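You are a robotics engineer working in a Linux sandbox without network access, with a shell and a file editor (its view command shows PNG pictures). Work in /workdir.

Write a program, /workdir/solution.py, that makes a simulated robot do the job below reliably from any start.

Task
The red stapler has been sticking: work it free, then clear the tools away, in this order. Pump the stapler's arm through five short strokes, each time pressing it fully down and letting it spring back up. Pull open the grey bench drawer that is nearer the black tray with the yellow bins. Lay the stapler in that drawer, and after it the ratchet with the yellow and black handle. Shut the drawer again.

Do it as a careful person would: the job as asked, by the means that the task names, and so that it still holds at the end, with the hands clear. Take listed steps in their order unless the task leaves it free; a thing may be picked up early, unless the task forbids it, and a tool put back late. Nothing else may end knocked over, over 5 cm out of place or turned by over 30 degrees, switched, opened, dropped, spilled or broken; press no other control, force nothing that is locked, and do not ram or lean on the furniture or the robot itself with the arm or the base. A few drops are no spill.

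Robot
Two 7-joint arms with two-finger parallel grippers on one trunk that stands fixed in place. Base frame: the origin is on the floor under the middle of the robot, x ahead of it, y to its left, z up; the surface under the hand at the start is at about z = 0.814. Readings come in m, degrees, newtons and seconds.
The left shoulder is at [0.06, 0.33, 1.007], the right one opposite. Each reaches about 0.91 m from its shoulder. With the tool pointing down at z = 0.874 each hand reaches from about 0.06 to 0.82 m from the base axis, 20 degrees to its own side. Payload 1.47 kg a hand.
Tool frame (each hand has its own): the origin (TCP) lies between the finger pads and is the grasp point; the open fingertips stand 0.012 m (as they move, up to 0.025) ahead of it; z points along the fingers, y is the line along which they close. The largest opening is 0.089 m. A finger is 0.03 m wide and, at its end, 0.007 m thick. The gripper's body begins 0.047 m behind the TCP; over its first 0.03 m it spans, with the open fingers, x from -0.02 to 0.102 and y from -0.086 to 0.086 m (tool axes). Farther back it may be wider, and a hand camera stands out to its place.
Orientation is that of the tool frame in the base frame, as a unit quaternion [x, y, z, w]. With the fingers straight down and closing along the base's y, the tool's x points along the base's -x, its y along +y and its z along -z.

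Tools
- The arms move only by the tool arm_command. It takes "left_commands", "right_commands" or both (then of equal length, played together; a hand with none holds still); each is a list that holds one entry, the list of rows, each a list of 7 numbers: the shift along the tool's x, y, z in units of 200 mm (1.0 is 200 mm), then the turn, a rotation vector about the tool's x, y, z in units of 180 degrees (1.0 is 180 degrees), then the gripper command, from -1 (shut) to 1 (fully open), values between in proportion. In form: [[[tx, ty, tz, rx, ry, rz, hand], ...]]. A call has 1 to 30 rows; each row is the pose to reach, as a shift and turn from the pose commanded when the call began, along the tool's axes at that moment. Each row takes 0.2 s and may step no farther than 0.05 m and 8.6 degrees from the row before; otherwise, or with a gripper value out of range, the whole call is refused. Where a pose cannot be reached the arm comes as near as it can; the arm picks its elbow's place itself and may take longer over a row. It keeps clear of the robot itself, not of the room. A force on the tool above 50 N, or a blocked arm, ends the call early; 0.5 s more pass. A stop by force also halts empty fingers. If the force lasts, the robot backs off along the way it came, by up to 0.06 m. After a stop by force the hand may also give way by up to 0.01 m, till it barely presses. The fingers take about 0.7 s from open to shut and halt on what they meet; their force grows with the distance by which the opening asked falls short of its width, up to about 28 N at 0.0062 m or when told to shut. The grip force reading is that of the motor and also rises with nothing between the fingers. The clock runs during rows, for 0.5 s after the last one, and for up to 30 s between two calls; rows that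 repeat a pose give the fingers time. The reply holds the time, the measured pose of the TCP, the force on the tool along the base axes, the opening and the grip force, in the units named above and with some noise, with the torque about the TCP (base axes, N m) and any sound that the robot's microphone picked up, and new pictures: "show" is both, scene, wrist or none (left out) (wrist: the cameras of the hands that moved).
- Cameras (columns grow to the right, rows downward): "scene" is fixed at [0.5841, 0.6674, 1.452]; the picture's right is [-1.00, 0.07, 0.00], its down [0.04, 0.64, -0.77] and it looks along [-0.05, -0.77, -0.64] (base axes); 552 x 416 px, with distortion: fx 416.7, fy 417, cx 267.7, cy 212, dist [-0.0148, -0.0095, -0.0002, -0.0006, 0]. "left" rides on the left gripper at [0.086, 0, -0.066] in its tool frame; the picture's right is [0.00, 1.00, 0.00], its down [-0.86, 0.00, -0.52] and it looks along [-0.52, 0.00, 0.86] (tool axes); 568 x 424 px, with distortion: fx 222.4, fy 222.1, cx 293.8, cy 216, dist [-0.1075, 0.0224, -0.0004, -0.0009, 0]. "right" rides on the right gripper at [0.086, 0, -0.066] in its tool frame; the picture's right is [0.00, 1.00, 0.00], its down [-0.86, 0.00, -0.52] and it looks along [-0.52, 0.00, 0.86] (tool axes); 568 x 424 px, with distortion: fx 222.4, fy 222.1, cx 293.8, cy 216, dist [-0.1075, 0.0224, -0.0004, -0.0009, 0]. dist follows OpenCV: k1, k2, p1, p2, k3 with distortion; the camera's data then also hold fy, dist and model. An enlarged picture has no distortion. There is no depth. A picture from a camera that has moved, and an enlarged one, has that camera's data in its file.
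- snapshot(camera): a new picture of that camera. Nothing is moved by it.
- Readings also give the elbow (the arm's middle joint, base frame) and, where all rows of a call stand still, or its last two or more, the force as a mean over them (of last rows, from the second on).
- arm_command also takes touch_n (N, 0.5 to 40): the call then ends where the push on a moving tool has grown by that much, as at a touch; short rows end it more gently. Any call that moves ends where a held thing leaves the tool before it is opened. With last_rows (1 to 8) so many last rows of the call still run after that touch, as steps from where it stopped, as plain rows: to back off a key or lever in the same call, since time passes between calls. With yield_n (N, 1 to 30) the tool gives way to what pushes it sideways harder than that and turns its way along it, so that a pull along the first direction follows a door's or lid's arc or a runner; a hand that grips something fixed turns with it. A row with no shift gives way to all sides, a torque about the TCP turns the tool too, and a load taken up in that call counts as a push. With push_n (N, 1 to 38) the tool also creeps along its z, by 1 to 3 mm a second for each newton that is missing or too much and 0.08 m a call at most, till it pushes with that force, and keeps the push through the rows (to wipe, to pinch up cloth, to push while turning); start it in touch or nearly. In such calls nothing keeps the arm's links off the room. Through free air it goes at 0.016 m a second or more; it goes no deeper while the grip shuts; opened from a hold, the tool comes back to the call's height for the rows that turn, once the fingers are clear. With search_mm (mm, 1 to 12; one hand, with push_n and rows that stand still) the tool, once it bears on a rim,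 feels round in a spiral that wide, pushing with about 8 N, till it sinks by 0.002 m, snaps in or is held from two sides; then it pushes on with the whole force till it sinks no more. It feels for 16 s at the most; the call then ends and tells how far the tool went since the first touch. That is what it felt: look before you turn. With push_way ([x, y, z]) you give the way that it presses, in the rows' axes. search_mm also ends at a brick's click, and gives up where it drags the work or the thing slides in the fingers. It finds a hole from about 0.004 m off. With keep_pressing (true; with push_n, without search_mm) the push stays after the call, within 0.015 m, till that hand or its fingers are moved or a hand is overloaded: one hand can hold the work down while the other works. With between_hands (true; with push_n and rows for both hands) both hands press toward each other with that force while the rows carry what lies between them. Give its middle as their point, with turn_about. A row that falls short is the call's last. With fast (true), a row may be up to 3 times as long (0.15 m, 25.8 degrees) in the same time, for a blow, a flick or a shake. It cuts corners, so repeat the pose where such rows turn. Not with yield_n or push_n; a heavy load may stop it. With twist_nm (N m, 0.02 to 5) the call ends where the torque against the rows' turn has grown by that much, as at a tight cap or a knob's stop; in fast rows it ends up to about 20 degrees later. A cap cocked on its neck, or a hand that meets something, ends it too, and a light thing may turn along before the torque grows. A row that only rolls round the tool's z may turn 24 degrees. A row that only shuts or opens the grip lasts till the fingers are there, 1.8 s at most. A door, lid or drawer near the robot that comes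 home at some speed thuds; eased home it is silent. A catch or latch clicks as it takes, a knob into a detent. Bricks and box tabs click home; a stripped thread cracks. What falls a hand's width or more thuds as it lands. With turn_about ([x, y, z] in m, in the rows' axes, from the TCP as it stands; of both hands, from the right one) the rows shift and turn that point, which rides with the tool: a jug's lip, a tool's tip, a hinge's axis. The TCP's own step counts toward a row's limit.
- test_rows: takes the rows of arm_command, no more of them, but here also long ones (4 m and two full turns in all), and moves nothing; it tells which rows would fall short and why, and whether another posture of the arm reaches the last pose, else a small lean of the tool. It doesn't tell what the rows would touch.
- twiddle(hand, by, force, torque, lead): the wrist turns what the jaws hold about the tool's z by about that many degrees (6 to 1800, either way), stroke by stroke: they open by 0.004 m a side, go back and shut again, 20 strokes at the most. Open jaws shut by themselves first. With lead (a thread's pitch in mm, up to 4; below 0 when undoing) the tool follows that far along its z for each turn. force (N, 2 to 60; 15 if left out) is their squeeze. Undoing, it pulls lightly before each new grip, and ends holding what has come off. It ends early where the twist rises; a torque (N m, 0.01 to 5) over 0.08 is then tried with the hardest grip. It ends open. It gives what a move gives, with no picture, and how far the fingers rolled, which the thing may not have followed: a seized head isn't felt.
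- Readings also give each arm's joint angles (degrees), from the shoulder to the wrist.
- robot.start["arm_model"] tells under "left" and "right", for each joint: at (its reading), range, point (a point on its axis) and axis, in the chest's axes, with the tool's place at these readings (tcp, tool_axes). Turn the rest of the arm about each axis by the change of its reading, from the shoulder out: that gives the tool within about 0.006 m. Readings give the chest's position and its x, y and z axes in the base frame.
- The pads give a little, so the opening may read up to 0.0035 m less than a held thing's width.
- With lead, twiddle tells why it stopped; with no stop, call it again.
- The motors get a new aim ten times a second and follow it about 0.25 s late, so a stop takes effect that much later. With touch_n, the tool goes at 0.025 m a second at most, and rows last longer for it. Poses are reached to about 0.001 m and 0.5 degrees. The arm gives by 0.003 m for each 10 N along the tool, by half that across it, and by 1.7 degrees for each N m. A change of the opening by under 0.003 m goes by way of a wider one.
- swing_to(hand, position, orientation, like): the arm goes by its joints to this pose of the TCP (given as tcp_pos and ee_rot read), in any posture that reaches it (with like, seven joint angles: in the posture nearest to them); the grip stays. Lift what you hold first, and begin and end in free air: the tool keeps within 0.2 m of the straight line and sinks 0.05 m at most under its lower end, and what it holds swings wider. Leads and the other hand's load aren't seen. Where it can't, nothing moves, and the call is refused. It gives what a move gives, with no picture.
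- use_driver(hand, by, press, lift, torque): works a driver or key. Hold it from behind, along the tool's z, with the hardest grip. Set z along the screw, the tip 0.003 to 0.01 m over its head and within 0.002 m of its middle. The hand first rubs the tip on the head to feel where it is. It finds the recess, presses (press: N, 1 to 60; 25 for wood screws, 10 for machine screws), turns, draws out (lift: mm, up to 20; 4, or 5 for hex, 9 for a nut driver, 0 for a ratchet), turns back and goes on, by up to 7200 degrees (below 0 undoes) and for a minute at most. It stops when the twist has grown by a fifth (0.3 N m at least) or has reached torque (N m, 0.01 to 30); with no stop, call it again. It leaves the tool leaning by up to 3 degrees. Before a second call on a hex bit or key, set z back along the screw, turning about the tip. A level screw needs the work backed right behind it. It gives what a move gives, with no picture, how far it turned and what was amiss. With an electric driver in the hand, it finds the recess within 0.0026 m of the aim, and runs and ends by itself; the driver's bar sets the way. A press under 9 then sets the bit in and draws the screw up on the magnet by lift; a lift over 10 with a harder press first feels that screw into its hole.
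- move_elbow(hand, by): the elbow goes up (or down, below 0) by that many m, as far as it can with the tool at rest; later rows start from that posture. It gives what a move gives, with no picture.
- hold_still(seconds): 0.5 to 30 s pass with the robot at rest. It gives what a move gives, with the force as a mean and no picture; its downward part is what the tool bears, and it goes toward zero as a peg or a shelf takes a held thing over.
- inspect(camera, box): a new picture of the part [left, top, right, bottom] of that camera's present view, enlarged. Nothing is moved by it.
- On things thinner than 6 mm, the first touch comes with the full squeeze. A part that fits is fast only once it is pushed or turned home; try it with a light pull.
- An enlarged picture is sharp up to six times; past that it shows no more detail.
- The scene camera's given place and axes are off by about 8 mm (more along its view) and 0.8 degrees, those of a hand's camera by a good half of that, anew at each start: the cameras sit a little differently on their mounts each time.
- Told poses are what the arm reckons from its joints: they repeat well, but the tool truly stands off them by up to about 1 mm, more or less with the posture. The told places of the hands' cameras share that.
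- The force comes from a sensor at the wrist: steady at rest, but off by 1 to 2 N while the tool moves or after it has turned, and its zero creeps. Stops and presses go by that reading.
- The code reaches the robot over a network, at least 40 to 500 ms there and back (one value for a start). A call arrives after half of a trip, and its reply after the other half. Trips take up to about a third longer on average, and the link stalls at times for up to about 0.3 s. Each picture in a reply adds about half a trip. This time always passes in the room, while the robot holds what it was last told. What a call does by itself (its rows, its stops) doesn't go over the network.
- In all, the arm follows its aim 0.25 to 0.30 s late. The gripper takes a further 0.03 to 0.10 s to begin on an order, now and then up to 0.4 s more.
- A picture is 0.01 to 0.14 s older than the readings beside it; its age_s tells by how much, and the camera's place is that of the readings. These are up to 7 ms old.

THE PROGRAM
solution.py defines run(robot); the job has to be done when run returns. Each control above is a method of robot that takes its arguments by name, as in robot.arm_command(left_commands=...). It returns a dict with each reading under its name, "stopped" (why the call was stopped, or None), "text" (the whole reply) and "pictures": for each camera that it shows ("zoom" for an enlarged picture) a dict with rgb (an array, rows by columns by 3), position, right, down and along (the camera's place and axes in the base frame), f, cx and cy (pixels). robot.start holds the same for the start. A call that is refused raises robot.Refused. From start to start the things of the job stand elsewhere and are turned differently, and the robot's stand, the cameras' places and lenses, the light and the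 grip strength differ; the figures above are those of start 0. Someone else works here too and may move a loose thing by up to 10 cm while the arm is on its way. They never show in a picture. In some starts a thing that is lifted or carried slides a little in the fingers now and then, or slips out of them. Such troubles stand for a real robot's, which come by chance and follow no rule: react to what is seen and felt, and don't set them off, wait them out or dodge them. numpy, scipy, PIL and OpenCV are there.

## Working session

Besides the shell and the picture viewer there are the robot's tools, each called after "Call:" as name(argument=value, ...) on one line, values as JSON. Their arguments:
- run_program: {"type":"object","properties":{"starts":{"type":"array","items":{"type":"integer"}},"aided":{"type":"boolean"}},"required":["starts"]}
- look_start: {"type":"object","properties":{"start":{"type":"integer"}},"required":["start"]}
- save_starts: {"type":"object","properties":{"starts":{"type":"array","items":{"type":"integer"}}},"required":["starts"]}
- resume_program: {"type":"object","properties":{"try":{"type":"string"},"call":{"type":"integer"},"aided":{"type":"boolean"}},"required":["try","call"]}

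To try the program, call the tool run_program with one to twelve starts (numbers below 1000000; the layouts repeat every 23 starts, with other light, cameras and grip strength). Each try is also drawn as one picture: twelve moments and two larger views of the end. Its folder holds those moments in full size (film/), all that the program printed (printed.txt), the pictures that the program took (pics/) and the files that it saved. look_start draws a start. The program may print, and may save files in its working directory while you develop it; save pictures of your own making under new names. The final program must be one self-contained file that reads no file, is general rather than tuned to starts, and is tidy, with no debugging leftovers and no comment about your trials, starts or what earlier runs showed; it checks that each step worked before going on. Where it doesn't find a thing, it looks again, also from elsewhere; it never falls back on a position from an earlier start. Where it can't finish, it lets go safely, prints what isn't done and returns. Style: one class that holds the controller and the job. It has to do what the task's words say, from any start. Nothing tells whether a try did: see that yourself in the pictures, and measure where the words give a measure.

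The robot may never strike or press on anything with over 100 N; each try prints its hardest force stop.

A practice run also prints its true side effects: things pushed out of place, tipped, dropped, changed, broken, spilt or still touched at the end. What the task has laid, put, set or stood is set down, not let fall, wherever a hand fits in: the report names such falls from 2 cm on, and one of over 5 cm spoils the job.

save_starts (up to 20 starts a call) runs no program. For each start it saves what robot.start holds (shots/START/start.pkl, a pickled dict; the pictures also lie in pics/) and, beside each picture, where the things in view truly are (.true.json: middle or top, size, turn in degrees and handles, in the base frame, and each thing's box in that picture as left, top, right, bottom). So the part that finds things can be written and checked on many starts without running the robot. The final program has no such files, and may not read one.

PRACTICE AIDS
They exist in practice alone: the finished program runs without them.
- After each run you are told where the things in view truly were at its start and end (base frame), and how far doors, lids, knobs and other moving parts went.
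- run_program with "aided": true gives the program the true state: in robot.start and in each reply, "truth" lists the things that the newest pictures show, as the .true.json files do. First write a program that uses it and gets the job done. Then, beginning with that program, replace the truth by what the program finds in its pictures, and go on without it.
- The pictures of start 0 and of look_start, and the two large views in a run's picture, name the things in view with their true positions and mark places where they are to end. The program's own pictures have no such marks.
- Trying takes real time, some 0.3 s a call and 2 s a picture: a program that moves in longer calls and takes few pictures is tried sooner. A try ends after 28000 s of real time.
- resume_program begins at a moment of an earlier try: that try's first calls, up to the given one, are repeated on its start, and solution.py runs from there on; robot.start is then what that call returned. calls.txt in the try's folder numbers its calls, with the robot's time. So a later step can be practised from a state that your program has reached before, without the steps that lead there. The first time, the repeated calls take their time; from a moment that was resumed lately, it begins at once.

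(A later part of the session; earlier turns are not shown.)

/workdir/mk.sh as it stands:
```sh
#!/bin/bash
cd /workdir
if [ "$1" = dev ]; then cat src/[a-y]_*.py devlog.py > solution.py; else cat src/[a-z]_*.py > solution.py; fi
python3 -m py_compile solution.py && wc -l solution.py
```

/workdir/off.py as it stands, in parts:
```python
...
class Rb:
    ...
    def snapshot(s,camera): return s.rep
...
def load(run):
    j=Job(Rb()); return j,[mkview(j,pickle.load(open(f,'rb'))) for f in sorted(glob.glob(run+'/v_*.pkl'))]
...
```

```bash
cd /workdir && cat src/c_bench.py src/d_tools.py src/e_hold.py src/f_pump.py
```

```text
    # ------------------------------------------------------------------ finding the bench

    def spot_bench(self, view):
        """The best match (score, frame) for the mat's corner: two bright rails, the yellow bins behind one."""
        cell = 0.005
        grid = np.stack(np.meshgrid(*[np.arange(-170, 171) * cell] * 2, [0.0], indexing="ij"), axis=-1)[:, :, 0]
        middle = np.array([*view["position"][:2], TOP_Z])
        layers = np.dstack([self.brightness(view), self.yellow(view), view["free"]])
        from_above = self.sample(layers, self.project(view, middle + grid))

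        def mean_over(layer, us, ns):
            """For each place of the mat's corner, the mean of a layer over a rectangle of the bench."""
            size = [max(1, round((high - low) / cell)) for low, high in (us, ns)]
            offset = np.round([(MAT_SIDE - np.mean(us)) / cell, (MAT_FRONT - np.mean(ns)) / cell])
            return ndimage.shift(ndimage.uniform_filter(layer, size, mode="constant"), offset, order=0)

        best = 0.0, None
        for angle in np.radians(np.arange(0, 180, 1.5)):
            axes = turn(UP, angle)
            light, yellow, seen = np.moveaxis(self.sample(from_above, (grid @ axes.T)[..., 1::-1] / cell + 170), -1, 0)
            seen = ndimage.minimum_filter(seen, 3) > 0.99
            rise_u, rise_n = [np.clip(4 * slope, -1, 1) * seen for slope in np.gradient(light)]
            front = mean_over(rise_n, (MAT_SIDE, 0.05), (MAT_FRONT, MAT_FRONT))
            side = mean_over(-rise_u, (MAT_SIDE, MAT_SIDE), (-0.60, -0.14))
            back = mean_over(-rise_n, (MAT_SIDE, 0.05), (MAT_BACK, MAT_BACK))
            rough = mean_over(np.hypot(rise_u, rise_n), (MAT_SIDE + 0.01, -0.15), (-0.60, MAT_FRONT - 0.01))
            bins = mean_over(yellow * seen, (-0.85, -0.55), (-0.40, -0.14))
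            rails = front + side + np.minimum(front, side) + 0.5 * back
            score = (rails - 3 * rough) * (0.6 + np.minimum(2 * bins, 0.4))
            peak = np.unravel_index(score.argmax(), score.shape)
            if score[peak] > best[0]:
                best = score[peak], Pose(middle + axes @ (grid[peak] - [MAT_SIDE, MAT_FRONT, TOP_Z]), axes)
        return best

    def mat_edges(self, view, reach):
        """Rays to the mat's edges, sought this far from where they should be: (rays, outward, distance) each."""
        light = np.dstack([view["rgb"].mean(axis=2), view["free"]])
        across = np.linspace(-reach, reach, 61)
        edges = []
        for outward, level, along, span in [(Y, MAT_FRONT, X, (-0.46, 0.20)), (-Y, -MAT_BACK, X, (-0.46, 0.20)),
                                            (-X, -MAT_SIDE, Y, (-0.68, -0.145))]:
            line = outward * level + TOP_Z * UP + np.arange(*span, 0.01)[:, None] * along
            pixels = self.project(view, self.to_base(line[:, None] + across[:, None] * outward))
            profile, seen = np.moveaxis(self.sample(light, pixels), -1, 0)
            dark = np.median(profile[:, :10], axis=1, keepdims=True)
            bright = profile.max(axis=1, keepdims=True)
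            step = np.argmax(profile > (dark + bright) / 2, axis=1)
            good = (seen.min(1) > 0.99) & (bright[:, 0] > 1.35 * dark[:, 0] + 10) & (step > 8) & (step < 54)
            rays = self.sample(view["rays"], pixels)[np.arange(len(step)), step]
            edges.append((rays[good], outward, level))
        return edges

    def place_bench(self, x, y, angle):
        self.bench = Pose(np.array([x, y, 0.0]), turn(UP, angle))

    def fit_bench(self, views):
        """Fit the bench frame and the camera's mount to the mat's edges; gives the count of points that agree."""
        hand = views[0]["hand"]
        spread = np.r_[[0.005] * 3, np.radians([0.4] * 3), 0.3]

        def misfits(guess, edges):
            self.place_bench(*guess[:3])
            self.mount[hand] = guess[3:9] * spread[:6]
            parts = []
            for view, rays, outward, level in edges:
                points = self.on_level(view, rays, TOP_Z)
                sight = self.to_base(points) - view["position"]
                pixel = dot(sight, sight) / -sight[:, 2] / view["f"] / np.linalg.norm(rays, axis=1)
                parts.append(((points @ outward - level) / pixel - guess[9] * spread[6]) / 0.4)
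            return np.concatenate(parts + [np.repeat(guess[3:] / 2, 16)])

        guess = np.r_[self.bench.p[:2], np.arctan2(self.bench.R[1, 0], self.bench.R[0, 0]),
                      self.mount[hand] / spread[:6], 0.0]
        for reach in (0.022, 0.008):
            edges = [(view, *edge) for view in views for edge in self.mat_edges(view, reach)]
            guess = least_squares(misfits, guess, loss="cauchy", f_scale=150 * reach, args=(edges,),
                                  x_scale=np.r_[0.004, 0.004, 0.01, np.ones(7)]).x
            agreeing = np.abs(misfits(guess, edges)[:-16 * 7]) < 2
        return agreeing.sum()

    def survey(self):
        """Find the bench frame, and the tools if they show."""
        self.bench = None
        self.park(OTHER_HAND)
        for x, y in ((0.70, -0.28), (0.58, -0.55), (0.70, 0.0), (0.40, -0.70), (0.50, -0.30)):
            heading = np.arctan2(y - self.shoulder[TOOL_HAND][1], x)
            self.travel(TOOL_HAND, self.camera_pose(np.array([x, y, TOP_Z]), 0.48, heading, np.radians(10), 0.0))
            views = [self.picture(TOOL_HAND)]
            score, self.bench = self.spot_bench(views[0])
            if score > 1.45 and self.fit_bench(views) > 60:
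                views += [self.look_at(TOOL_HAND, [u, n, TOP_Z], *sight) for u, n, *sight in (
                    (-0.33, -0.33, 0.42, 0, -70), (-0.36, -0.16, 0.24, 0, 0), (-0.20, -0.05, 0.36, 10, 70))]
                if self.fit_bench(views) > 200:
                    for view, kind in itertools.product(views, (STAPLER, RATCHET)):
                        self.recognise(view, kind)
                    return
            self.bench, self.mount[TOOL_HAND] = None, np.zeros(6)
        raise self.Trouble("the bench is nowhere to be seen")

    # ------------------------------------------------------------------ finding the tools

    def bears(self, point):
        """Whether the bench top, the scale or the open drawer has a surface at this bench point."""
        u, n, z = point
        if z == FLOOR_Z:
            return abs(u) < FLOOR_HALF and -0.14 < n < self.drawer + PANEL_IN
        on_scale = box_distance(np.array([u, n]), SCALE[:, :2]) < 0
        return -0.53 < u < 0.3 and -0.78 < n < FRONT_N + 0.01 and on_scale == (z > TOP_Z)

    @staticmethod
    def cap_points(roll, dip):
        """Points on the stapler's red cap, with the stapler upright or rolled onto a side."""
        angle = np.arange(16) * np.pi / 8
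        c, s = [np.sign(wave) * np.sqrt(np.abs(wave)) for wave in (np.cos(angle), np.sin(angle))]
        points = np.vstack([np.column_stack([np.full(16, x), half * c, (low + high + (high - low) * s) / 2])
                            for x, half, low, high in CAP])
        points = (points - HINGE) @ turn(Y, dip).T + HINGE
        return (points - STAPLER.size * UP / 2) @ turn(X, roll).T + size_as_it_lies(STAPLER, roll) * UP / 2

    def fit_cap(self, view, known, outline, start):
        """Lay the stapler's cap over an outline, trusting only the known pixels; gives (misfit in m, place)."""
        camera = self.camera(view)
        ways = turn(UP, np.arange(24) * np.pi / 12)[:, :2, 0].T
        distance = np.linalg.norm(self.to_base(start.p) - camera.p)
        facing = Rotation.align_vectors([unit(outline).mean(axis=0)], [UP])[0].as_matrix()
        rays = outline @ facing
        extent = (rays[:, :2] / rays[:, 2:] @ ways).max(axis=0)
        cap = self.cap_points(start.roll, start.dip)

        def laid(guess):
            points = self.to_base(cap @ turn(UP, guess[2]).T + [*guess[:2], start.p[2]])
            return points, self.sample(known, self.project(view, points[None]))[0] > 0.5

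        def misfits(guess):
            points, shown = laid(guess)
            local = (points - camera.p) @ camera.R @ facing
            spans = local[:, :2] / np.maximum(local[:, 2:], 1e-3) @ ways
            gaps = distance * (extent - spans.max(axis=0))
            return np.where(shown[spans.argmax(axis=0)] | (gaps > 0), gaps, 0.15 * gaps)

        fit = least_squares(misfits, [*start.p[:2], start.yaw], loss="soft_l1", f_scale=0.001,
                            x_scale=[0.01, 0.01, 0.15], max_nfev=25)
        misfit = np.abs(fit.fun).mean() if laid(fit.x)[1].mean() > 0.45 else np.inf
        return misfit, start._replace(p=np.r_[fit.x[:2], start.p[2]], yaw=wrap(fit.x[2]))

    def stapler_matches(self, view, height):
        """Places on one level at which the stapler explains a red patch: (misfit, place), good below 1."""
        mask = cv2.morphologyEx(self.red(view).astype(np.uint8), cv2.MORPH_OPEN, np.ones((3, 3), np.uint8))
        glare = (view["rgb"][..., 0] > 190) & (view["rgb"][..., 0] >= view["rgb"][..., 1]) & (view["rgb"][..., 2] > 140)
        known = (view["free"] & ~glare | mask).astype(np.float32)
        for contour in cv2.findContours(mask, cv2.RETR_EXTERNAL, cv2.CHAIN_APPROX_NONE)[0]:
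            hull = cv2.convexHull(contour)
            outline = view["rays"][hull[:, 0, 1], hull[:, 0, 0]]
            flat = self.on_level(view, outline, height + 0.045)[:, :2]
            centre, sides, angle = cv2.minAreaRect(flat.astype(np.float32))
            if not (0.075 < max(sides) < 0.26 and min(sides) > 0.012 and self.bears([*centre, height])):
                continue
            inside = cv2.fillConvexPoly(np.zeros_like(mask), hull, 1) > 0
            if mask[inside].sum() < 0.72 * known[inside].sum():
                continue
            yaw = np.radians(angle + 90 * (sides[1] > sides[0]))
            for half_turn in (0, np.pi):
                for lie in ((0.0, 0.0), (0.0, FULL_DIP), (np.pi / 2, 0.0), (-np.pi / 2, 0.0)):
                    start = Place(np.r_[centre, height], yaw + half_turn, *lie)
                    misfit, place = self.fit_cap(view, known, outline, start)
                    yield misfit / 0.0025 + 0.15 * any(lie), place

    def ratchet_matches(self, view, height):
        """Places on one level at which the ratchet explains the picture: (misfit, place), good below 1."""
        layers = np.dstack([self.yellow(view), self.brightness(view), view["free"]]).astype(np.float32)

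        def look_up(points):
            points = np.concatenate([points, np.full(points.shape[:2] + (1,), height + 0.018)], axis=2)
            return np.moveaxis(self.sample(layers, self.project(view, self.to_base(points))), -1, 0)

        def under(guesses, x, y):
            """The layers at points of the ratchet, for each guess (u, n, yaw)."""
            c, s = np.cos(guesses[:, 2:]), np.sin(guesses[:, 2:])
            return look_up(guesses[:, None, :2] + np.stack([c * x - s * y, s * x + c * y], axis=-1))

        x, y = combos(np.arange(-0.1085, 0.012, 0.003), np.arange(-0.0195, 0.02, 0.003))
        end = (x < -0.083) & (np.hypot((x + 0.086) / 0.0155, y / 0.015) < 1)
        collar = (np.abs(x + 0.009) < 0.013) & (np.abs(y) < 0.012)
        rubber = (np.abs(x + 0.052) < 0.027) & (np.abs(y) < 0.011)

        def as_before(guesses):
            last = self.places.get(RATCHET)
            return last is not None and ((np.linalg.norm(guesses[:, None, :2] - last.p[:2], axis=-1) < 0.03)
                                         & (np.abs(wrap(guesses[:, 2:] - last.yaw)) < 0.3))

        def likeness(guesses):
            yellow, light, seen = under(guesses, x, y)

            def mean(values, where):
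                return (values * seen * where).sum(1, keepdims=True) / ((seen * where).sum(1, keepdims=True) + 1e-6)

            product = np.clip((mean(light, end | collar) - mean(light, rubber)) / 0.2, 0, 1)
            for band, zone, unseen in ((end, x < -0.052, 0.7 * as_before(guesses)), (collar, x > -0.052, 0.0)):
                a, b = yellow - mean(yellow, zone), band - mean(band, zone)
                match = mean(a * b, zone) / np.sqrt((mean(a * a, zone) + 0.003) * mean(b * b, zone) + 1e-9)
                product *= np.where(seen[:, band].mean(1, keepdims=True) > 0.4, np.maximum(match, 0), unseen)
            return np.sqrt(product[:, 0])

        def round_head(guess):
            angle, radius = combos(np.arange(24) * np.pi / 12, np.arange(0.011, 0.0225, 0.001))
            _, light, seen = under(guess[None], 0.083 + radius * np.cos(angle), radius * np.sin(angle))
            contrast = np.percentile(np.ptp(light.reshape(24, -1), axis=1), 25)
            return min(contrast / 0.5, 1) if seen.mean() > 0.8 else 0.5

        cells = np.stack(np.meshgrid(np.arange(-0.56, 0.32, 0.003), np.arange(-0.80, 0.32, 0.003)), axis=-1)
        yellow = look_up(cells)[0]
        spots = cv2.GaussianBlur(yellow, (0, 0), 2) - cv2.GaussianBlur(yellow, (0, 0), 6)
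        for spot in cells[(spots > 0.15) & (spots == ndimage.maximum_filter(spots, 7))]:
            if not self.bears([*spot, height]):
                continue
            yaws = np.radians(np.arange(0, 360, 5.0))
            guesses = np.column_stack([spot + 0.009 * turn(UP, yaws)[:, :2, 0], yaws])
            scores = likeness(guesses)
            for size in (0.003, 0.003, 0.0015, 0.0007) if scores.max() > 0.3 else ():
                guesses = guesses[scores.argmax()] + size * combos((-1, 0, 1), (-1, 0, 1), (-24, -12, 0, 12, 24)).T
                scores = likeness(guesses)
            best = guesses[scores.argmax()]
            misfit = (1 - scores.max()) / 0.34 + 0.6 * (1 - round_head(best))
            yield misfit, Place(np.r_[best[:2], height], wrap(best[2]))

    def recognise(self, view, kind):
        """Note where a picture shows a tool to lie; gives that place, or None.

        Some views can't tell which way round it lies, so earlier ones count too, as does how it left the hand."""
        def alike(a, b):
            return b is not None and a.roll == b.roll and abs(wrap(a.yaw - b.yaw)) < 0.5

        def doubt(place):
            turned_round = np.cos(place.yaw - self.lost_heading.get(kind, place.yaw)) < 0
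            return 0.2 * turned_round - self.trust.get(kind, 0) * alike(place, self.places.get(kind))

        search = self.stapler_matches if kind is STAPLER else self.ratchet_matches
        levels = (TOP_Z, FLOOR_Z, SCALE[1, 2]) if self.lifts[kind] else (TOP_Z,)
        ranked = [(misfit + doubt(place), misfit, place) for height in levels for misfit, place in search(view, height)]
        rank, misfit, best = min(ranked, key=lambda match: match[0], default=(0, np.inf, None))
        if misfit >= 1:
            return None
        self.trust[kind] = min([0.6] + [other - rank for other, _, place in ranked if not alike(place, best)])
        self.places[kind] = best
        return best

    def look_closely(self, kind):
        """Look at a tool where it was last seen, from other sides if need be; gives its place, or None."""
        place = self.places[kind]
        away = place.p - self.to_bench(self.shoulder[TOOL_HAND])
        across = np.degrees(wrap(2 * (place.yaw - np.arctan2(away[1], away[0])) + np.pi) / 2)
        sights = [(0.24, 35, -0.65 * across, across), (0.26, 0, 0, 0), (0.30, 20, 60, 0)]
        for sight in sights[kind is RATCHET:]:
            if self.recognise(self.look_at(TOOL_HAND, place.p + 0.016 * UP, *sight), kind):
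                return self.places[kind]
        return None

    def find(self, kind):
        """Where a tool lies now. It is sought at its last place, then all over the mat and in the drawer."""
        if kind in self.places and self.look_closely(kind):
            return self.places[kind]
        targets = [[u, n, TOP_Z] for u, n in ((-0.32, -0.2), (-0.32, -0.52), (-0.1, -0.2), (-0.05, -0.5))]
        if self.lifts[kind]:
            targets.insert(1, [-0.06, self.drawer / 2 - 0.06, FLOOR_Z])
        for roll, target in itertools.product((0, 70), targets):
            self.places.pop(kind, None)
            if self.recognise(self.look_at(TOOL_HAND, target, 0.36, 10, roll), kind) and self.look_closely(kind):
                return self.places[kind]
        self.places.pop(kind, None)
        if self.lifts[kind]:
            self.tip_over(kind)
        raise self.Trouble(f"the {kind.name} is nowhere to be seen")

    def line_up(self, kind, grip, lift):
        """Hover over a grip on a tool, till a picture from there shows that the hand is over it.

        If the tool doesn't show from there, it has to be seen a second time at that place from elsewhere."""
        for _ in range(4):
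            before = self.places[kind]
            self.travel(TOOL_HAND, self.hand_at(before, grip, lift))
            now = self.recognise(self.picture(TOOL_HAND), kind)
            if apart(now, before) < 0.004:
                return now
            if apart(now, before) > 0.025:
                break
        if now is None and apart(self.hidden_at, before) < 0.005:
            return before
        self.hidden_at = before
        raise self.Trouble(f"the {kind.name} is no longer where it was")

    # ------------------------------------------------------------------ taking hold of a tool

    def grips(self, kind, anywhere=False):
        """The ways to take a tool where it lies, one for each lean along it: (cost, grip, wrist angle).

        It is taken by its centre of mass to be carried, or anywhere to be slid."""
        place = self.places[kind]
        width = size_as_it_lies(kind, place.roll)[1] if place.roll or anywhere else kind.grip_width
        if anywhere:
            ranges = range(-70, 71, 10), range(-30, 31, 10), (-25, 0, 25), kind.size[0] * np.linspace(-0.4, 0.4, 7)
        else:
            ranges = range(-50, 51, 10), range(-24, 25, 6), [0], kind.grips
        gaps = (0.002, 0.007, 0.012) if kind is STAPLER and not anywhere else [0.0015]
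        lean, side, skew, x, gap, flip = combos(*ranges, gaps, (0, np.pi))
        R = (turn(UP, np.radians(skew)) @ turn(X, np.radians(side)) @ turn(UP, flip) @ turn(Y, np.radians(lean))
             @ turn(X, np.pi))
        off_centre = (x - kind.grips[0]) / (0.08 if anywhere else 0.01 if place.roll else 0.02)
        best = {}
        for play, price in ((0.028, 0.0), (0.046 if anywhere else 0.014, 0.5)):
            opening = min(width + play, FULL_OPENING)
            height = gap + np.max([np.abs(R[:, 2]) @ [0.014, wide / 2 + 0.006, self.tip_ahead(wide)]
                                   for wide in (width, opening)], axis=0)
            ahead = (kind.grip_height - height) / R[:, 2, 2]
            p = x[:, None] * X + kind.grip_height * UP - ahead[:, None] * R[..., 2]
            bite = self.tip_ahead(width) - ahead + 0.007 * np.abs(np.tan(np.radians(lean)))
            cost = (price + (lean / 30) ** 2 + (side / 10) ** 2 + (skew / 15) ** 2 + 80 * gap
                    + off_centre ** 2 + 200 * np.maximum(0.013 - bite, 0))
            left = np.flatnonzero(bite > 0.005)
            for lift in (HOVER, 0.04, 0.015, 0.0):
                poses = self.hand_at(place, Grip(p[left], R[left], opening), lift)
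                joints, spare, room = self.assess(TOOL_HAND, poses, opening, touching=kind)
                cost[left] += 40 * np.maximum(0.01 - spare, 0) + 100 * np.maximum(0.008 - room, 0)
                fits = (spare > 0.001) & (room > 0.002 + 0.002 * min(self.misses, 3))
                left, wrists = left[fits], joints[fits, 6]
            for i, wrist in zip(left, wrists):
                if cost[i] < best.get((lean[i], flip[i]), [np.inf])[0]:
                    best[lean[i], flip[i]] = cost[i], Grip(p[i], R[i], opening), wrist
        return sorted(best.values(), key=lambda entry: entry[0])

    def holds(self):
        return self.state[TOOL_HAND + "_gripper_force"] > 2 and self.width(TOOL_HAND) > 0.006

    def holds_well(self, kind, place):
        """Whether the fingers have found the right width, and the tool has not been moved along between them."""
        now = self.recognise(self.picture(TOOL_HAND), kind) or place
        return ((place.roll or abs(self.width(TOOL_HAND) - kind.grip_width) < 0.007)
                and np.linalg.norm(now.p - place.p) < 0.015 * (1 + self.misses))

    def shut_on(self, kind, place):
        """Shut the fingers, on a stapler that lies on its side no farther than needed; tells whether they hold."""
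        for opening in SIDE_GRIPS if place.roll and self.lifts[kind] < 3 else [0.0]:
            self.set_fingers(TOOL_HAND, opening)
            if self.holds():
                return True
        return False

    def take_hold(self, kind, grip, to_carry):
        """Bring the fingers down round a tool and shut them on it."""
        self.set_fingers(TOOL_HAND, grip.opening)
        place = self.line_up(kind, grip, HOVER)
        goal = self.hand_at(place, grip)
        self.move(TOOL_HAND, goal, 0.005, touch_n=5)
        if self.is_at(TOOL_HAND, goal):
            if self.shut_on(kind, place) and (not to_carry or self.holds_well(kind, place)):
                self.places[kind], self.misses = place, 0
                return
            self.set_fingers(TOOL_HAND, grip.opening)
        self.misses += 1
        self.move(TOOL_HAND, self.hand_at(place, grip, HOVER), 0.015)
        raise self.Trouble(f"the fingers did not get round the {kind.name}")

    def plan_fetch(self, kind):
        """A grip and a shift that slide a tool to a nearer or freer part of the mat, or None."""
        place = self.places[kind]
        angle, length = combos(np.arange(16) * np.pi / 8, (0.05, 0.09, 0.13))
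        ways = place.p + (length[:, None] * turn(UP, angle)[..., 0])[:, None] * np.linspace(0, 1, 7)[:, None]
        points = placed(box_points(kind, place.roll), Place(ways, place.yaw))
        gaps = np.min([self.clearance(points, self.drawer)]
                      + [self.distance_to(other, points) for other in self.places.keys() - {kind}], axis=(0, 3))
        far = np.linalg.norm(self.to_base(ways[:, -1]) - self.shoulder[TOOL_HAND], axis=1)
        cost = np.maximum(far - 0.74, 0) + 2 * np.maximum(0.06 - gaps[:, -1], 0) + 0.1 * length
        clear = ((gaps.min(axis=1) > np.minimum(gaps[:, 0], 0.01) - 0.002)
                 & (box_distance(ways[:, -1, :2], [[MAT_SIDE, MAT_BACK], [0.3, MAT_FRONT]]) < -0.04))
        grips = [grip for _, grip, _ in self.grips(kind, anywhere=True)]
        for way, grip in itertools.product(ways[clear][np.argsort(cost[clear])], grips):
            poses = self.hand_at(Place(way, np.full(len(way), place.yaw)), grip)
            _, spare, room = self.assess(TOOL_HAND, poses, grip.opening, holding=kind)
            if spare.min() > 0 and room.min() > 0.001:
                return grip, way[-1] - way[0]
        return None

    def fetch(self, kind):
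        """Slide a tool that lies too far off, or hemmed in, to where the hand can work on it."""
        plan = self.plan_fetch(kind) if self.places[kind].p[2] == TOP_Z else None
        if plan is not None:
            grip, by = plan
            self.take_hold(kind, grip, to_carry=False)
            self.shift(TOOL_HAND, self.bench.R @ by, 0.005, touch_n=12)
            self.set_fingers(TOOL_HAND, grip.opening)
            self.shift(TOOL_HAND, HOVER * UP, 0.015)
            self.places[kind] = self.places[kind]._replace(p=self.places[kind].p + by)
            self.find(kind)

    # ------------------------------------------------------------------ pumping the stapler

    def plan_press(self, steepest):
        """How to set the shut fingers on the stapler's cap: as upright as reach allows, the camera at its side."""
        place = self.places[STAPLER]
        away = place.p - self.to_bench(self.shoulder[TOOL_HAND])
        heading = np.arctan2(away[1], away[0]) - place.yaw
        veer, lean, roll = np.radians(combos((-40, -20, 0, 20, 40), range(0, steepest + 1, 5), range(-180, 180, 10)))
        R = turn(UP, heading + veer) @ turn(Y, -lean) @ turn(UP, roll) @ turn(X, np.pi)
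        corners = combos((-0.014, 0.014), (-0.006, 0.006), [self.tip_ahead(0)]).T @ R.transpose(0, 2, 1)
        lowest = corners[..., 2].min(axis=1)
        share = np.exp((lowest[:, None] - corners[..., 2]) / 0.002)
        contact = (share[..., None] * corners).sum(axis=1) / share.sum(axis=1, keepdims=True)
        aims = Grip(PRESS_SPOT - np.column_stack([contact[:, :2], lowest]), R, 0.0)
        cost = np.degrees(lean) + 25 * (R[:, 0, 0] + 0.2) ** 2 + 10 / share.sum(axis=1)
        for lift in (0.02, -STROKE):
            joints, spare, room = self.assess(TOOL_HAND, self.hand_at(place, aims, lift), 0.0, touching=STAPLER)
            cost += 0.03 * np.abs(joints[:, 6]) + 1000 * np.maximum(0.012 - np.minimum(spare, room), 0)
            cost[(spare < 0.001) | (room < 0.002)] = np.inf
        return Grip(aims.p[cost.argmin()], R[cost.argmin()], 0.0) if np.isfinite(cost.min()) else None

    def stroke(self, gap):
        """Ease the stapler's arm onto its stop and let it up again; tells whether that was felt at the right depth."""
        bottom, idle = self.pose(TOOL_HAND).p[2] - gap - STROKE, self.force(TOOL_HAND)[2]
        sent = 0.0
        for depths in (gap + STROKE + np.array([-0.013, -0.003, 0.003, 0.009, 0.015]), [0.005], [0.005]):
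            here = self.pose(TOOL_HAND)
            halted = self.follow(TOOL_HAND, [Pose(here.p - depth * UP, here.R) for depth in depths])["stopped"]
            sent += depths[-1]
            short, push = self.pose(TOOL_HAND).p[2] - bottom, self.force(TOOL_HAND)[2] - idle
            if halted or push > STOP_FORCE * (1 if short < 0.005 else 3):
                break
        self.shift(TOOL_HAND, sent * UP, 0.021)
        if halted:  # the hand has already given way by the time of the readings
            return -0.005 < short < 0.012
        return push > STOP_FORCE and abs(short) < 0.005

    def pump(self):
        """Make the strokes that are still missing. Each is felt to hit the bottom and seen to come back up."""
        gap = 0.010
        if self.find(STAPLER).roll:
            raise self.Trouble("the stapler lies on its side")
        if self.plan_press(40) is None:
            self.fetch(STAPLER)
        aim = self.plan_press(65)
        if aim is None:
            raise self.Trouble("the stapler's arm is out of reach")
        self.set_fingers(TOOL_HAND, aim.opening)
        while not self.line_up(STAPLER, aim, gap).dip:
            if self.strokes == STROKES:
                return
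            if not self.stroke(gap):
                raise self.Trouble("a stroke did not end on the stapler's stop")
            self.strokes += 1
        raise self.Trouble("the stapler's arm stays down")
```

```bash
cd /workdir && cp solution.py sol_final_v4.py && cat > solution.py <<'E'
import numpy as np
from scipy.spatial.transform import Rotation
def run(robot):
    s=robot.start
    T={t['name']:t for t in s['truth']}
    print(T.get('right bench drawer'))
    def rep(tag,r):
        for t in r.get('truth') or []: T[t['name']]=t
        print(tag,r['t'],r['left_tcp_pos'],'F',r['left_force'],'M',r['left_wrist_torque'],r['left_grip_width'],'drawer',T.get('right bench drawer',{}).get('now'),(r.get('stopped') or '')[:60])
    rep('start',s)
    r=robot.snapshot(camera='scene'); 
    for t in r.get('truth') or []: T[t['name']]=t
    d=T['right bench drawer']; print(d)
    import json
    a=json.load(open('/workdir/runs/029_start308/pics/128_left.json'))['position']; b=json.load(open('/workdir/runs/029_start308/pics/139_left.json'))['position']
    way=np.array(b)-a; way[2]=0; way/=np.linalg.norm(way); print('way',way)
    R=Rotation.from_quat(s['left_ee_rot']).as_matrix()
    rows=[[*((way*0.0008*k)@R/0.2),0,0,0,-1] for k in range(1,26)]
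    r=robot.arm_command(left_commands=[[[float(x) for x in w] for w in rows]],touch_n=10,show='scene'); rep('touch',r); print(r['text'])
    print('along',np.array(r['left_force'])@way)
    for k in range(10):
        rows=[[*((way*0.001)@R/0.2),0,0,0,-1]]*2
        r=robot.arm_command(left_commands=[[[float(x) for x in w] for w in rows]],show='scene'); rep('step',r)
        f=np.array(r['left_force'])@way; print('along',f)
        if abs(f)>30: break
E
```

```text
(no output)
```

Call:
resume_program(try="029_start308", call=107, aided=true)

```text
start 308: the program ran to its end; ended at 234 s after 12 calls; force stops 0; side effects: bench drawer2 is still touched; picture: runs/030_start308/film.png
truly, at the start (base frame, m): stapler arm middle [0.605, -0.173, 0.867], turned to -0.0 degrees (shut 0.0, open 9.0); right bench drawer middle [0.875, 0.018, 0.679], slid to 0.0 (shut 0.0, open 0.36); stapler middle [0.605, -0.172, 0.842], turned -64.0 degrees; ratchet middle [0.723, -0.414, 0.842], turned -56.0 degrees; parts bin middle [0.497, -0.45, 0.877], turned -135.0 degrees
truly, at the end (base frame, m): stapler arm middle [0.875, -0.12, 0.69], turned to -0.0 degrees (shut 0.0, open 9.0); right bench drawer middle [0.875, 0.018, 0.679], slid to -0.0 (shut 0.0, open 0.36); stapler middle [0.873, -0.12, 0.665], turned 15.0 degrees; ratchet middle [0.759, -0.007, 0.665], turned -120.0 degrees; scale power key middle [0.787, 0.048, 0.869], slid to -0.0 (shut 0.0, open 0.002); tare key middle [0.758, 0.02, 0.869], slid to -0.0 (shut 0.0, open 0.002); parts bin middle [0.378, -0.568, 0.877], turned -134.0 degrees; parts scale middle [0.912, 0.028, 0.863], turned -135.0 degrees; parts bin middle [0.497, -0.45, 0.877], turned -135.0 degrees; bolt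 middle [1.036, 0.248, 0.839], turned 21.0 degrees; bolt middle [1.053, 0.215, 0.839], turned -134.0 degrees; bolt stock bin middle [1.082, 0.212, 0.889], turned 45.0 degrees; bolt middle [1.105, 0.131, 0.839], turned 133.0 degrees; parts bin middle [0.835, -0.028, 0.363], turned 45.0 degrees; bracket stock bin middle [0.969, 0.106, 0.363], turned 45.0 degrees; angle bracket middle [0.937, 0.138, 0.334], turned -135.0 degrees
truly, parts that move: stapler arm turns from 0 (shut) to 9 (open) degrees: -0 at the start, -0 to 9 on the way, -0 at the end; right bench drawer slides from 0 (shut) to 360 (open) mm: 0 at the start, 0 to 347.3 on the way, -0 at the end; tare key slides from 0 (shut) to 2 (open) mm: -0 at the start, -0 to -0 on the way, -0 at the end; scale power key slides from 0 (shut) to 2 (open) mm: -0 at the start, -0 to -0 on the way, -0 at the end
0.169, 0.7]], 'moves': 'slides', 'axis': [-0.71, 0.71, 0.0], 'now': 0.0133, 'shut_open': [0.0, 0.36]}
way [ 0.70638532 -0.70782751  0.        ]
touch 222.0 [0.7306, 0.162, 0.7039] F [-1.7, 0.4, 0.5] M [0.01, -0.01, 0.03] 0.0116 drawer -0.0 stopped in row 22 (left hand): the force on the tool changed
t: 222.0
left_tcp_pos: [0.7306, 0.162, 0.7039]
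left_ee_rot: [0.838, 0.349, 0.159, 0.389]
left_force: [-1.7, 0.4, 0.5]
left_wrist_torque: [0.01, -0.01, 0.03]
left_grip_width: 0.0116
left_gripper_force: 27.8
left_joint angles: [-0.8, 55.7, 15.3, 89.1, 100.7, 18.4, -46.0]
left_elbow: [0.331, 0.32, 1.1301]
right_tcp_pos: [0.3281, -0.5196, 1.1065]
right_ee_rot: [0.955, -0.296, 0.002, 0.0]
right_force: [-0.3, 0.9, 0.3]
right_wrist_torque: [-0.14, -0.05, -0.01]
right_grip_width: 0.0883
right_gripper_force: 0.0
right_joint angles: [20.2, -39.4, -36.4, 119.6, -22.2, 93.4, 23.4]
right_elbow: [-0.0731, -0.412, 1.26]
left joints allow a turn about the tool's z of: [130.0, -220.0]
chest position: [0.0001, -0.0001, 1.0071]
chest axes: [[1.0, 0.0, 0.0], [0.0, 1.0, 0.0], [0.0, 0.0, 1.0]]
stopped in row 22 (left hand): the force on the tool changed by as much as was asked; the commanded pose now lies on the row's line, as far along as the tool got
along -1.4839860439918378
step 223.1 [0.7306, 0.162, 0.7039] F [-1.7, 1.1, -1.1] M [-0.03, 0.07, 0.15] 0.0116 drawer -0.0 
along -1.9794653004145437
step 224.2 [0.7306, 0.162, 0.7039] F [-4.1, 2.1, 0.1] M [-0.05, 0.08, 0.14] 0.0116 drawer -0.0 
along -4.382617572396971
step 225.4 [0.7306, 0.1619, 0.7038] F [-6.4, 2.6, 0.1] M [-0.02, 0.08, 0.15] 0.0116 drawer -0.0 
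along -6.361217558008122
step 226.5 [0.7307, 0.1619, 0.7038] F [-7.6, 4.1, 0.5] M [-0.13, 0.22, -0.02] 0.0116 drawer -0.0 
along -8.270621203174631
step 227.7 [0.7307, 0.1619, 0.7038] F [-9.8, 5.2, 1.9] M [-0.19, 0.33, -0.13] 0.0116 drawer -0.0 
along -10.603279162507327
step 228.8 [0.7307, 0.1618, 0.7038] F [-12.3, 5.5, 2.3] M [0.02, 0.03, 0.17] 0.0116 drawer -0.0 
along -12.581590709850682
step 230.0 [0.7308, 0.1618, 0.7037] F [-14.5, 6.3, 3.7] M [-0.05, 0.16, 0.06] 0.0116 drawer -0.0 
along -14.701900416430789
step 231.2 [0.7308, 0.1618, 0.7037] F [-15.9, 7.6, 4.2] M [-0.02, 0.1, 0.09] 0.0116 drawer -0.0 
along -16.6110156233295
step 232.3 [0.7308, 0.1617, 0.7037] F [-18.2, 8.8, 5.2] M [-0.05, 0.12, 0.03] 0.0116 drawer -0.0 
along -19.085094865363356
step 233.4 [0.7309, 0.1617, 0.7036] F [-20.6, 9.4, 6.4] M [-0.06, 0.2, 0.01] 0.0116 drawer -0.0 
along -21.205116133675666
```

```bash
cd /workdir && ./mk.sh dev; head -c 1500 runs/030_start308/printed.txt
```

```text
1307 solution.py
{'name': 'right bench drawer', 'centre': [0.865, 0.027, 0.679], 'handles': [[0.724, 0.169, 0.7]], 'moves': 'slides', 'axis': [-0.71, 0.71, 0.0], 'now': 0.0134, 'shut_open': [0.0, 0.36]}
start 216.4 [0.7212, 0.1713, 0.7038] F [-3.8, 1.8, 0.1] M [-0.2, 0.18, -0.04] 0.0116 drawer 0.0134 
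{'name': 'right bench drawer', 'centre': [0.865, 0.027, 0.679], 'handles': [[0.724, 0.169, 0.7]], 'moves': 'slides', 'axis': [-0.71, 0.71, 0.0], 'now': 0.0133, 'shut_open': [0.0, 0.36]}
way [ 0.70638532 -0.70782751  0.        ]
touch 222.0 [0.7306, 0.162, 0.7039] F [-1.7, 0.4, 0.5] M [0.01, -0.01, 0.03] 0.0116 drawer -0.0 stopped in row 22 (left hand): the force on the tool changed
t: 222.0
left_tcp_pos: [0.7306, 0.162, 0.7039]
left_ee_rot: [0.838, 0.349, 0.159, 0.389]
left_force: [-1.7, 0.4, 0.5]
left_wrist_torque: [0.01, -0.01, 0.03]
left_grip_width: 0.0116
left_gripper_force: 27.8
left_joint angles: [-0.8, 55.7, 15.3, 89.1, 100.7, 18.4, -46.0]
left_elbow: [0.331, 0.32, 1.1301]
right_tcp_pos: [0.3281, -0.5196, 1.1065]
right_ee_rot: [0.955, -0.296, 0.002, 0.0]
right_force: [-0.3, 0.9, 0.3]
right_wrist_torque: [-0.14, -0.05, -0.01]
right_grip_width: 0.0883
right_gripper_force: 0.0
right_joint angles: [20.2, -39.4, -36.4, 119.6, -22.2, 93.4, 23.4]
right_elbow: [-0.0731, -0.412, 1.26]
left joints allow a turn about the tool's z of: [130.0, -220.0]
chest position: [0.0001, -0.0001, 1.0071]
chest axes: [[1.0, 0.0, 0.0], [0.0, 1.0, 0.0], [0.0, 0.0, 1.0]]
stopped in row 22 (left hand): the force on th
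```

Call:
run_program(starts=[308], aided=true)

```text
start 308: the program ran to its end; ended at 232 s after 114 calls; force stops 0; side effects: none; picture: runs/031_start308/film.png
truly, at the start (base frame, m): stapler arm middle [0.605, -0.173, 0.867], turned to -0.0 degrees (shut 0.0, open 9.0); right bench drawer middle [0.875, 0.018, 0.679], slid to 0.0 (shut 0.0, open 0.36); stapler middle [0.605, -0.172, 0.842], turned -64.0 degrees; ratchet middle [0.723, -0.414, 0.842], turned -56.0 degrees; parts bin middle [0.497, -0.45, 0.877], turned -135.0 degrees
truly, at the end (base frame, m): right bench drawer middle [0.875, 0.018, 0.679], slid to 0.0 (shut 0.0, open 0.36); parts bin middle [0.378, -0.568, 0.877], turned -134.0 degrees; parts bin middle [0.497, -0.45, 0.877], turned -135.0 degrees
truly, parts that move: stapler arm turns from 0 (shut) to 9 (open) degrees: -0 at the start, -0 to 9 on the way, -0 at the end; right bench drawer slides from 0 (shut) to 360 (open) mm: 0 at the start, 0 to 346 on the way, 0 at the end; tare key slides from 0 (shut) to 2 (open) mm: -0 at the start, -0 to -0 on the way, -0 at the end; scale power key slides from 0 (shut) to 2 (open) mm: -0 at the start, -0 to -0 on the way, -0 at the end
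```

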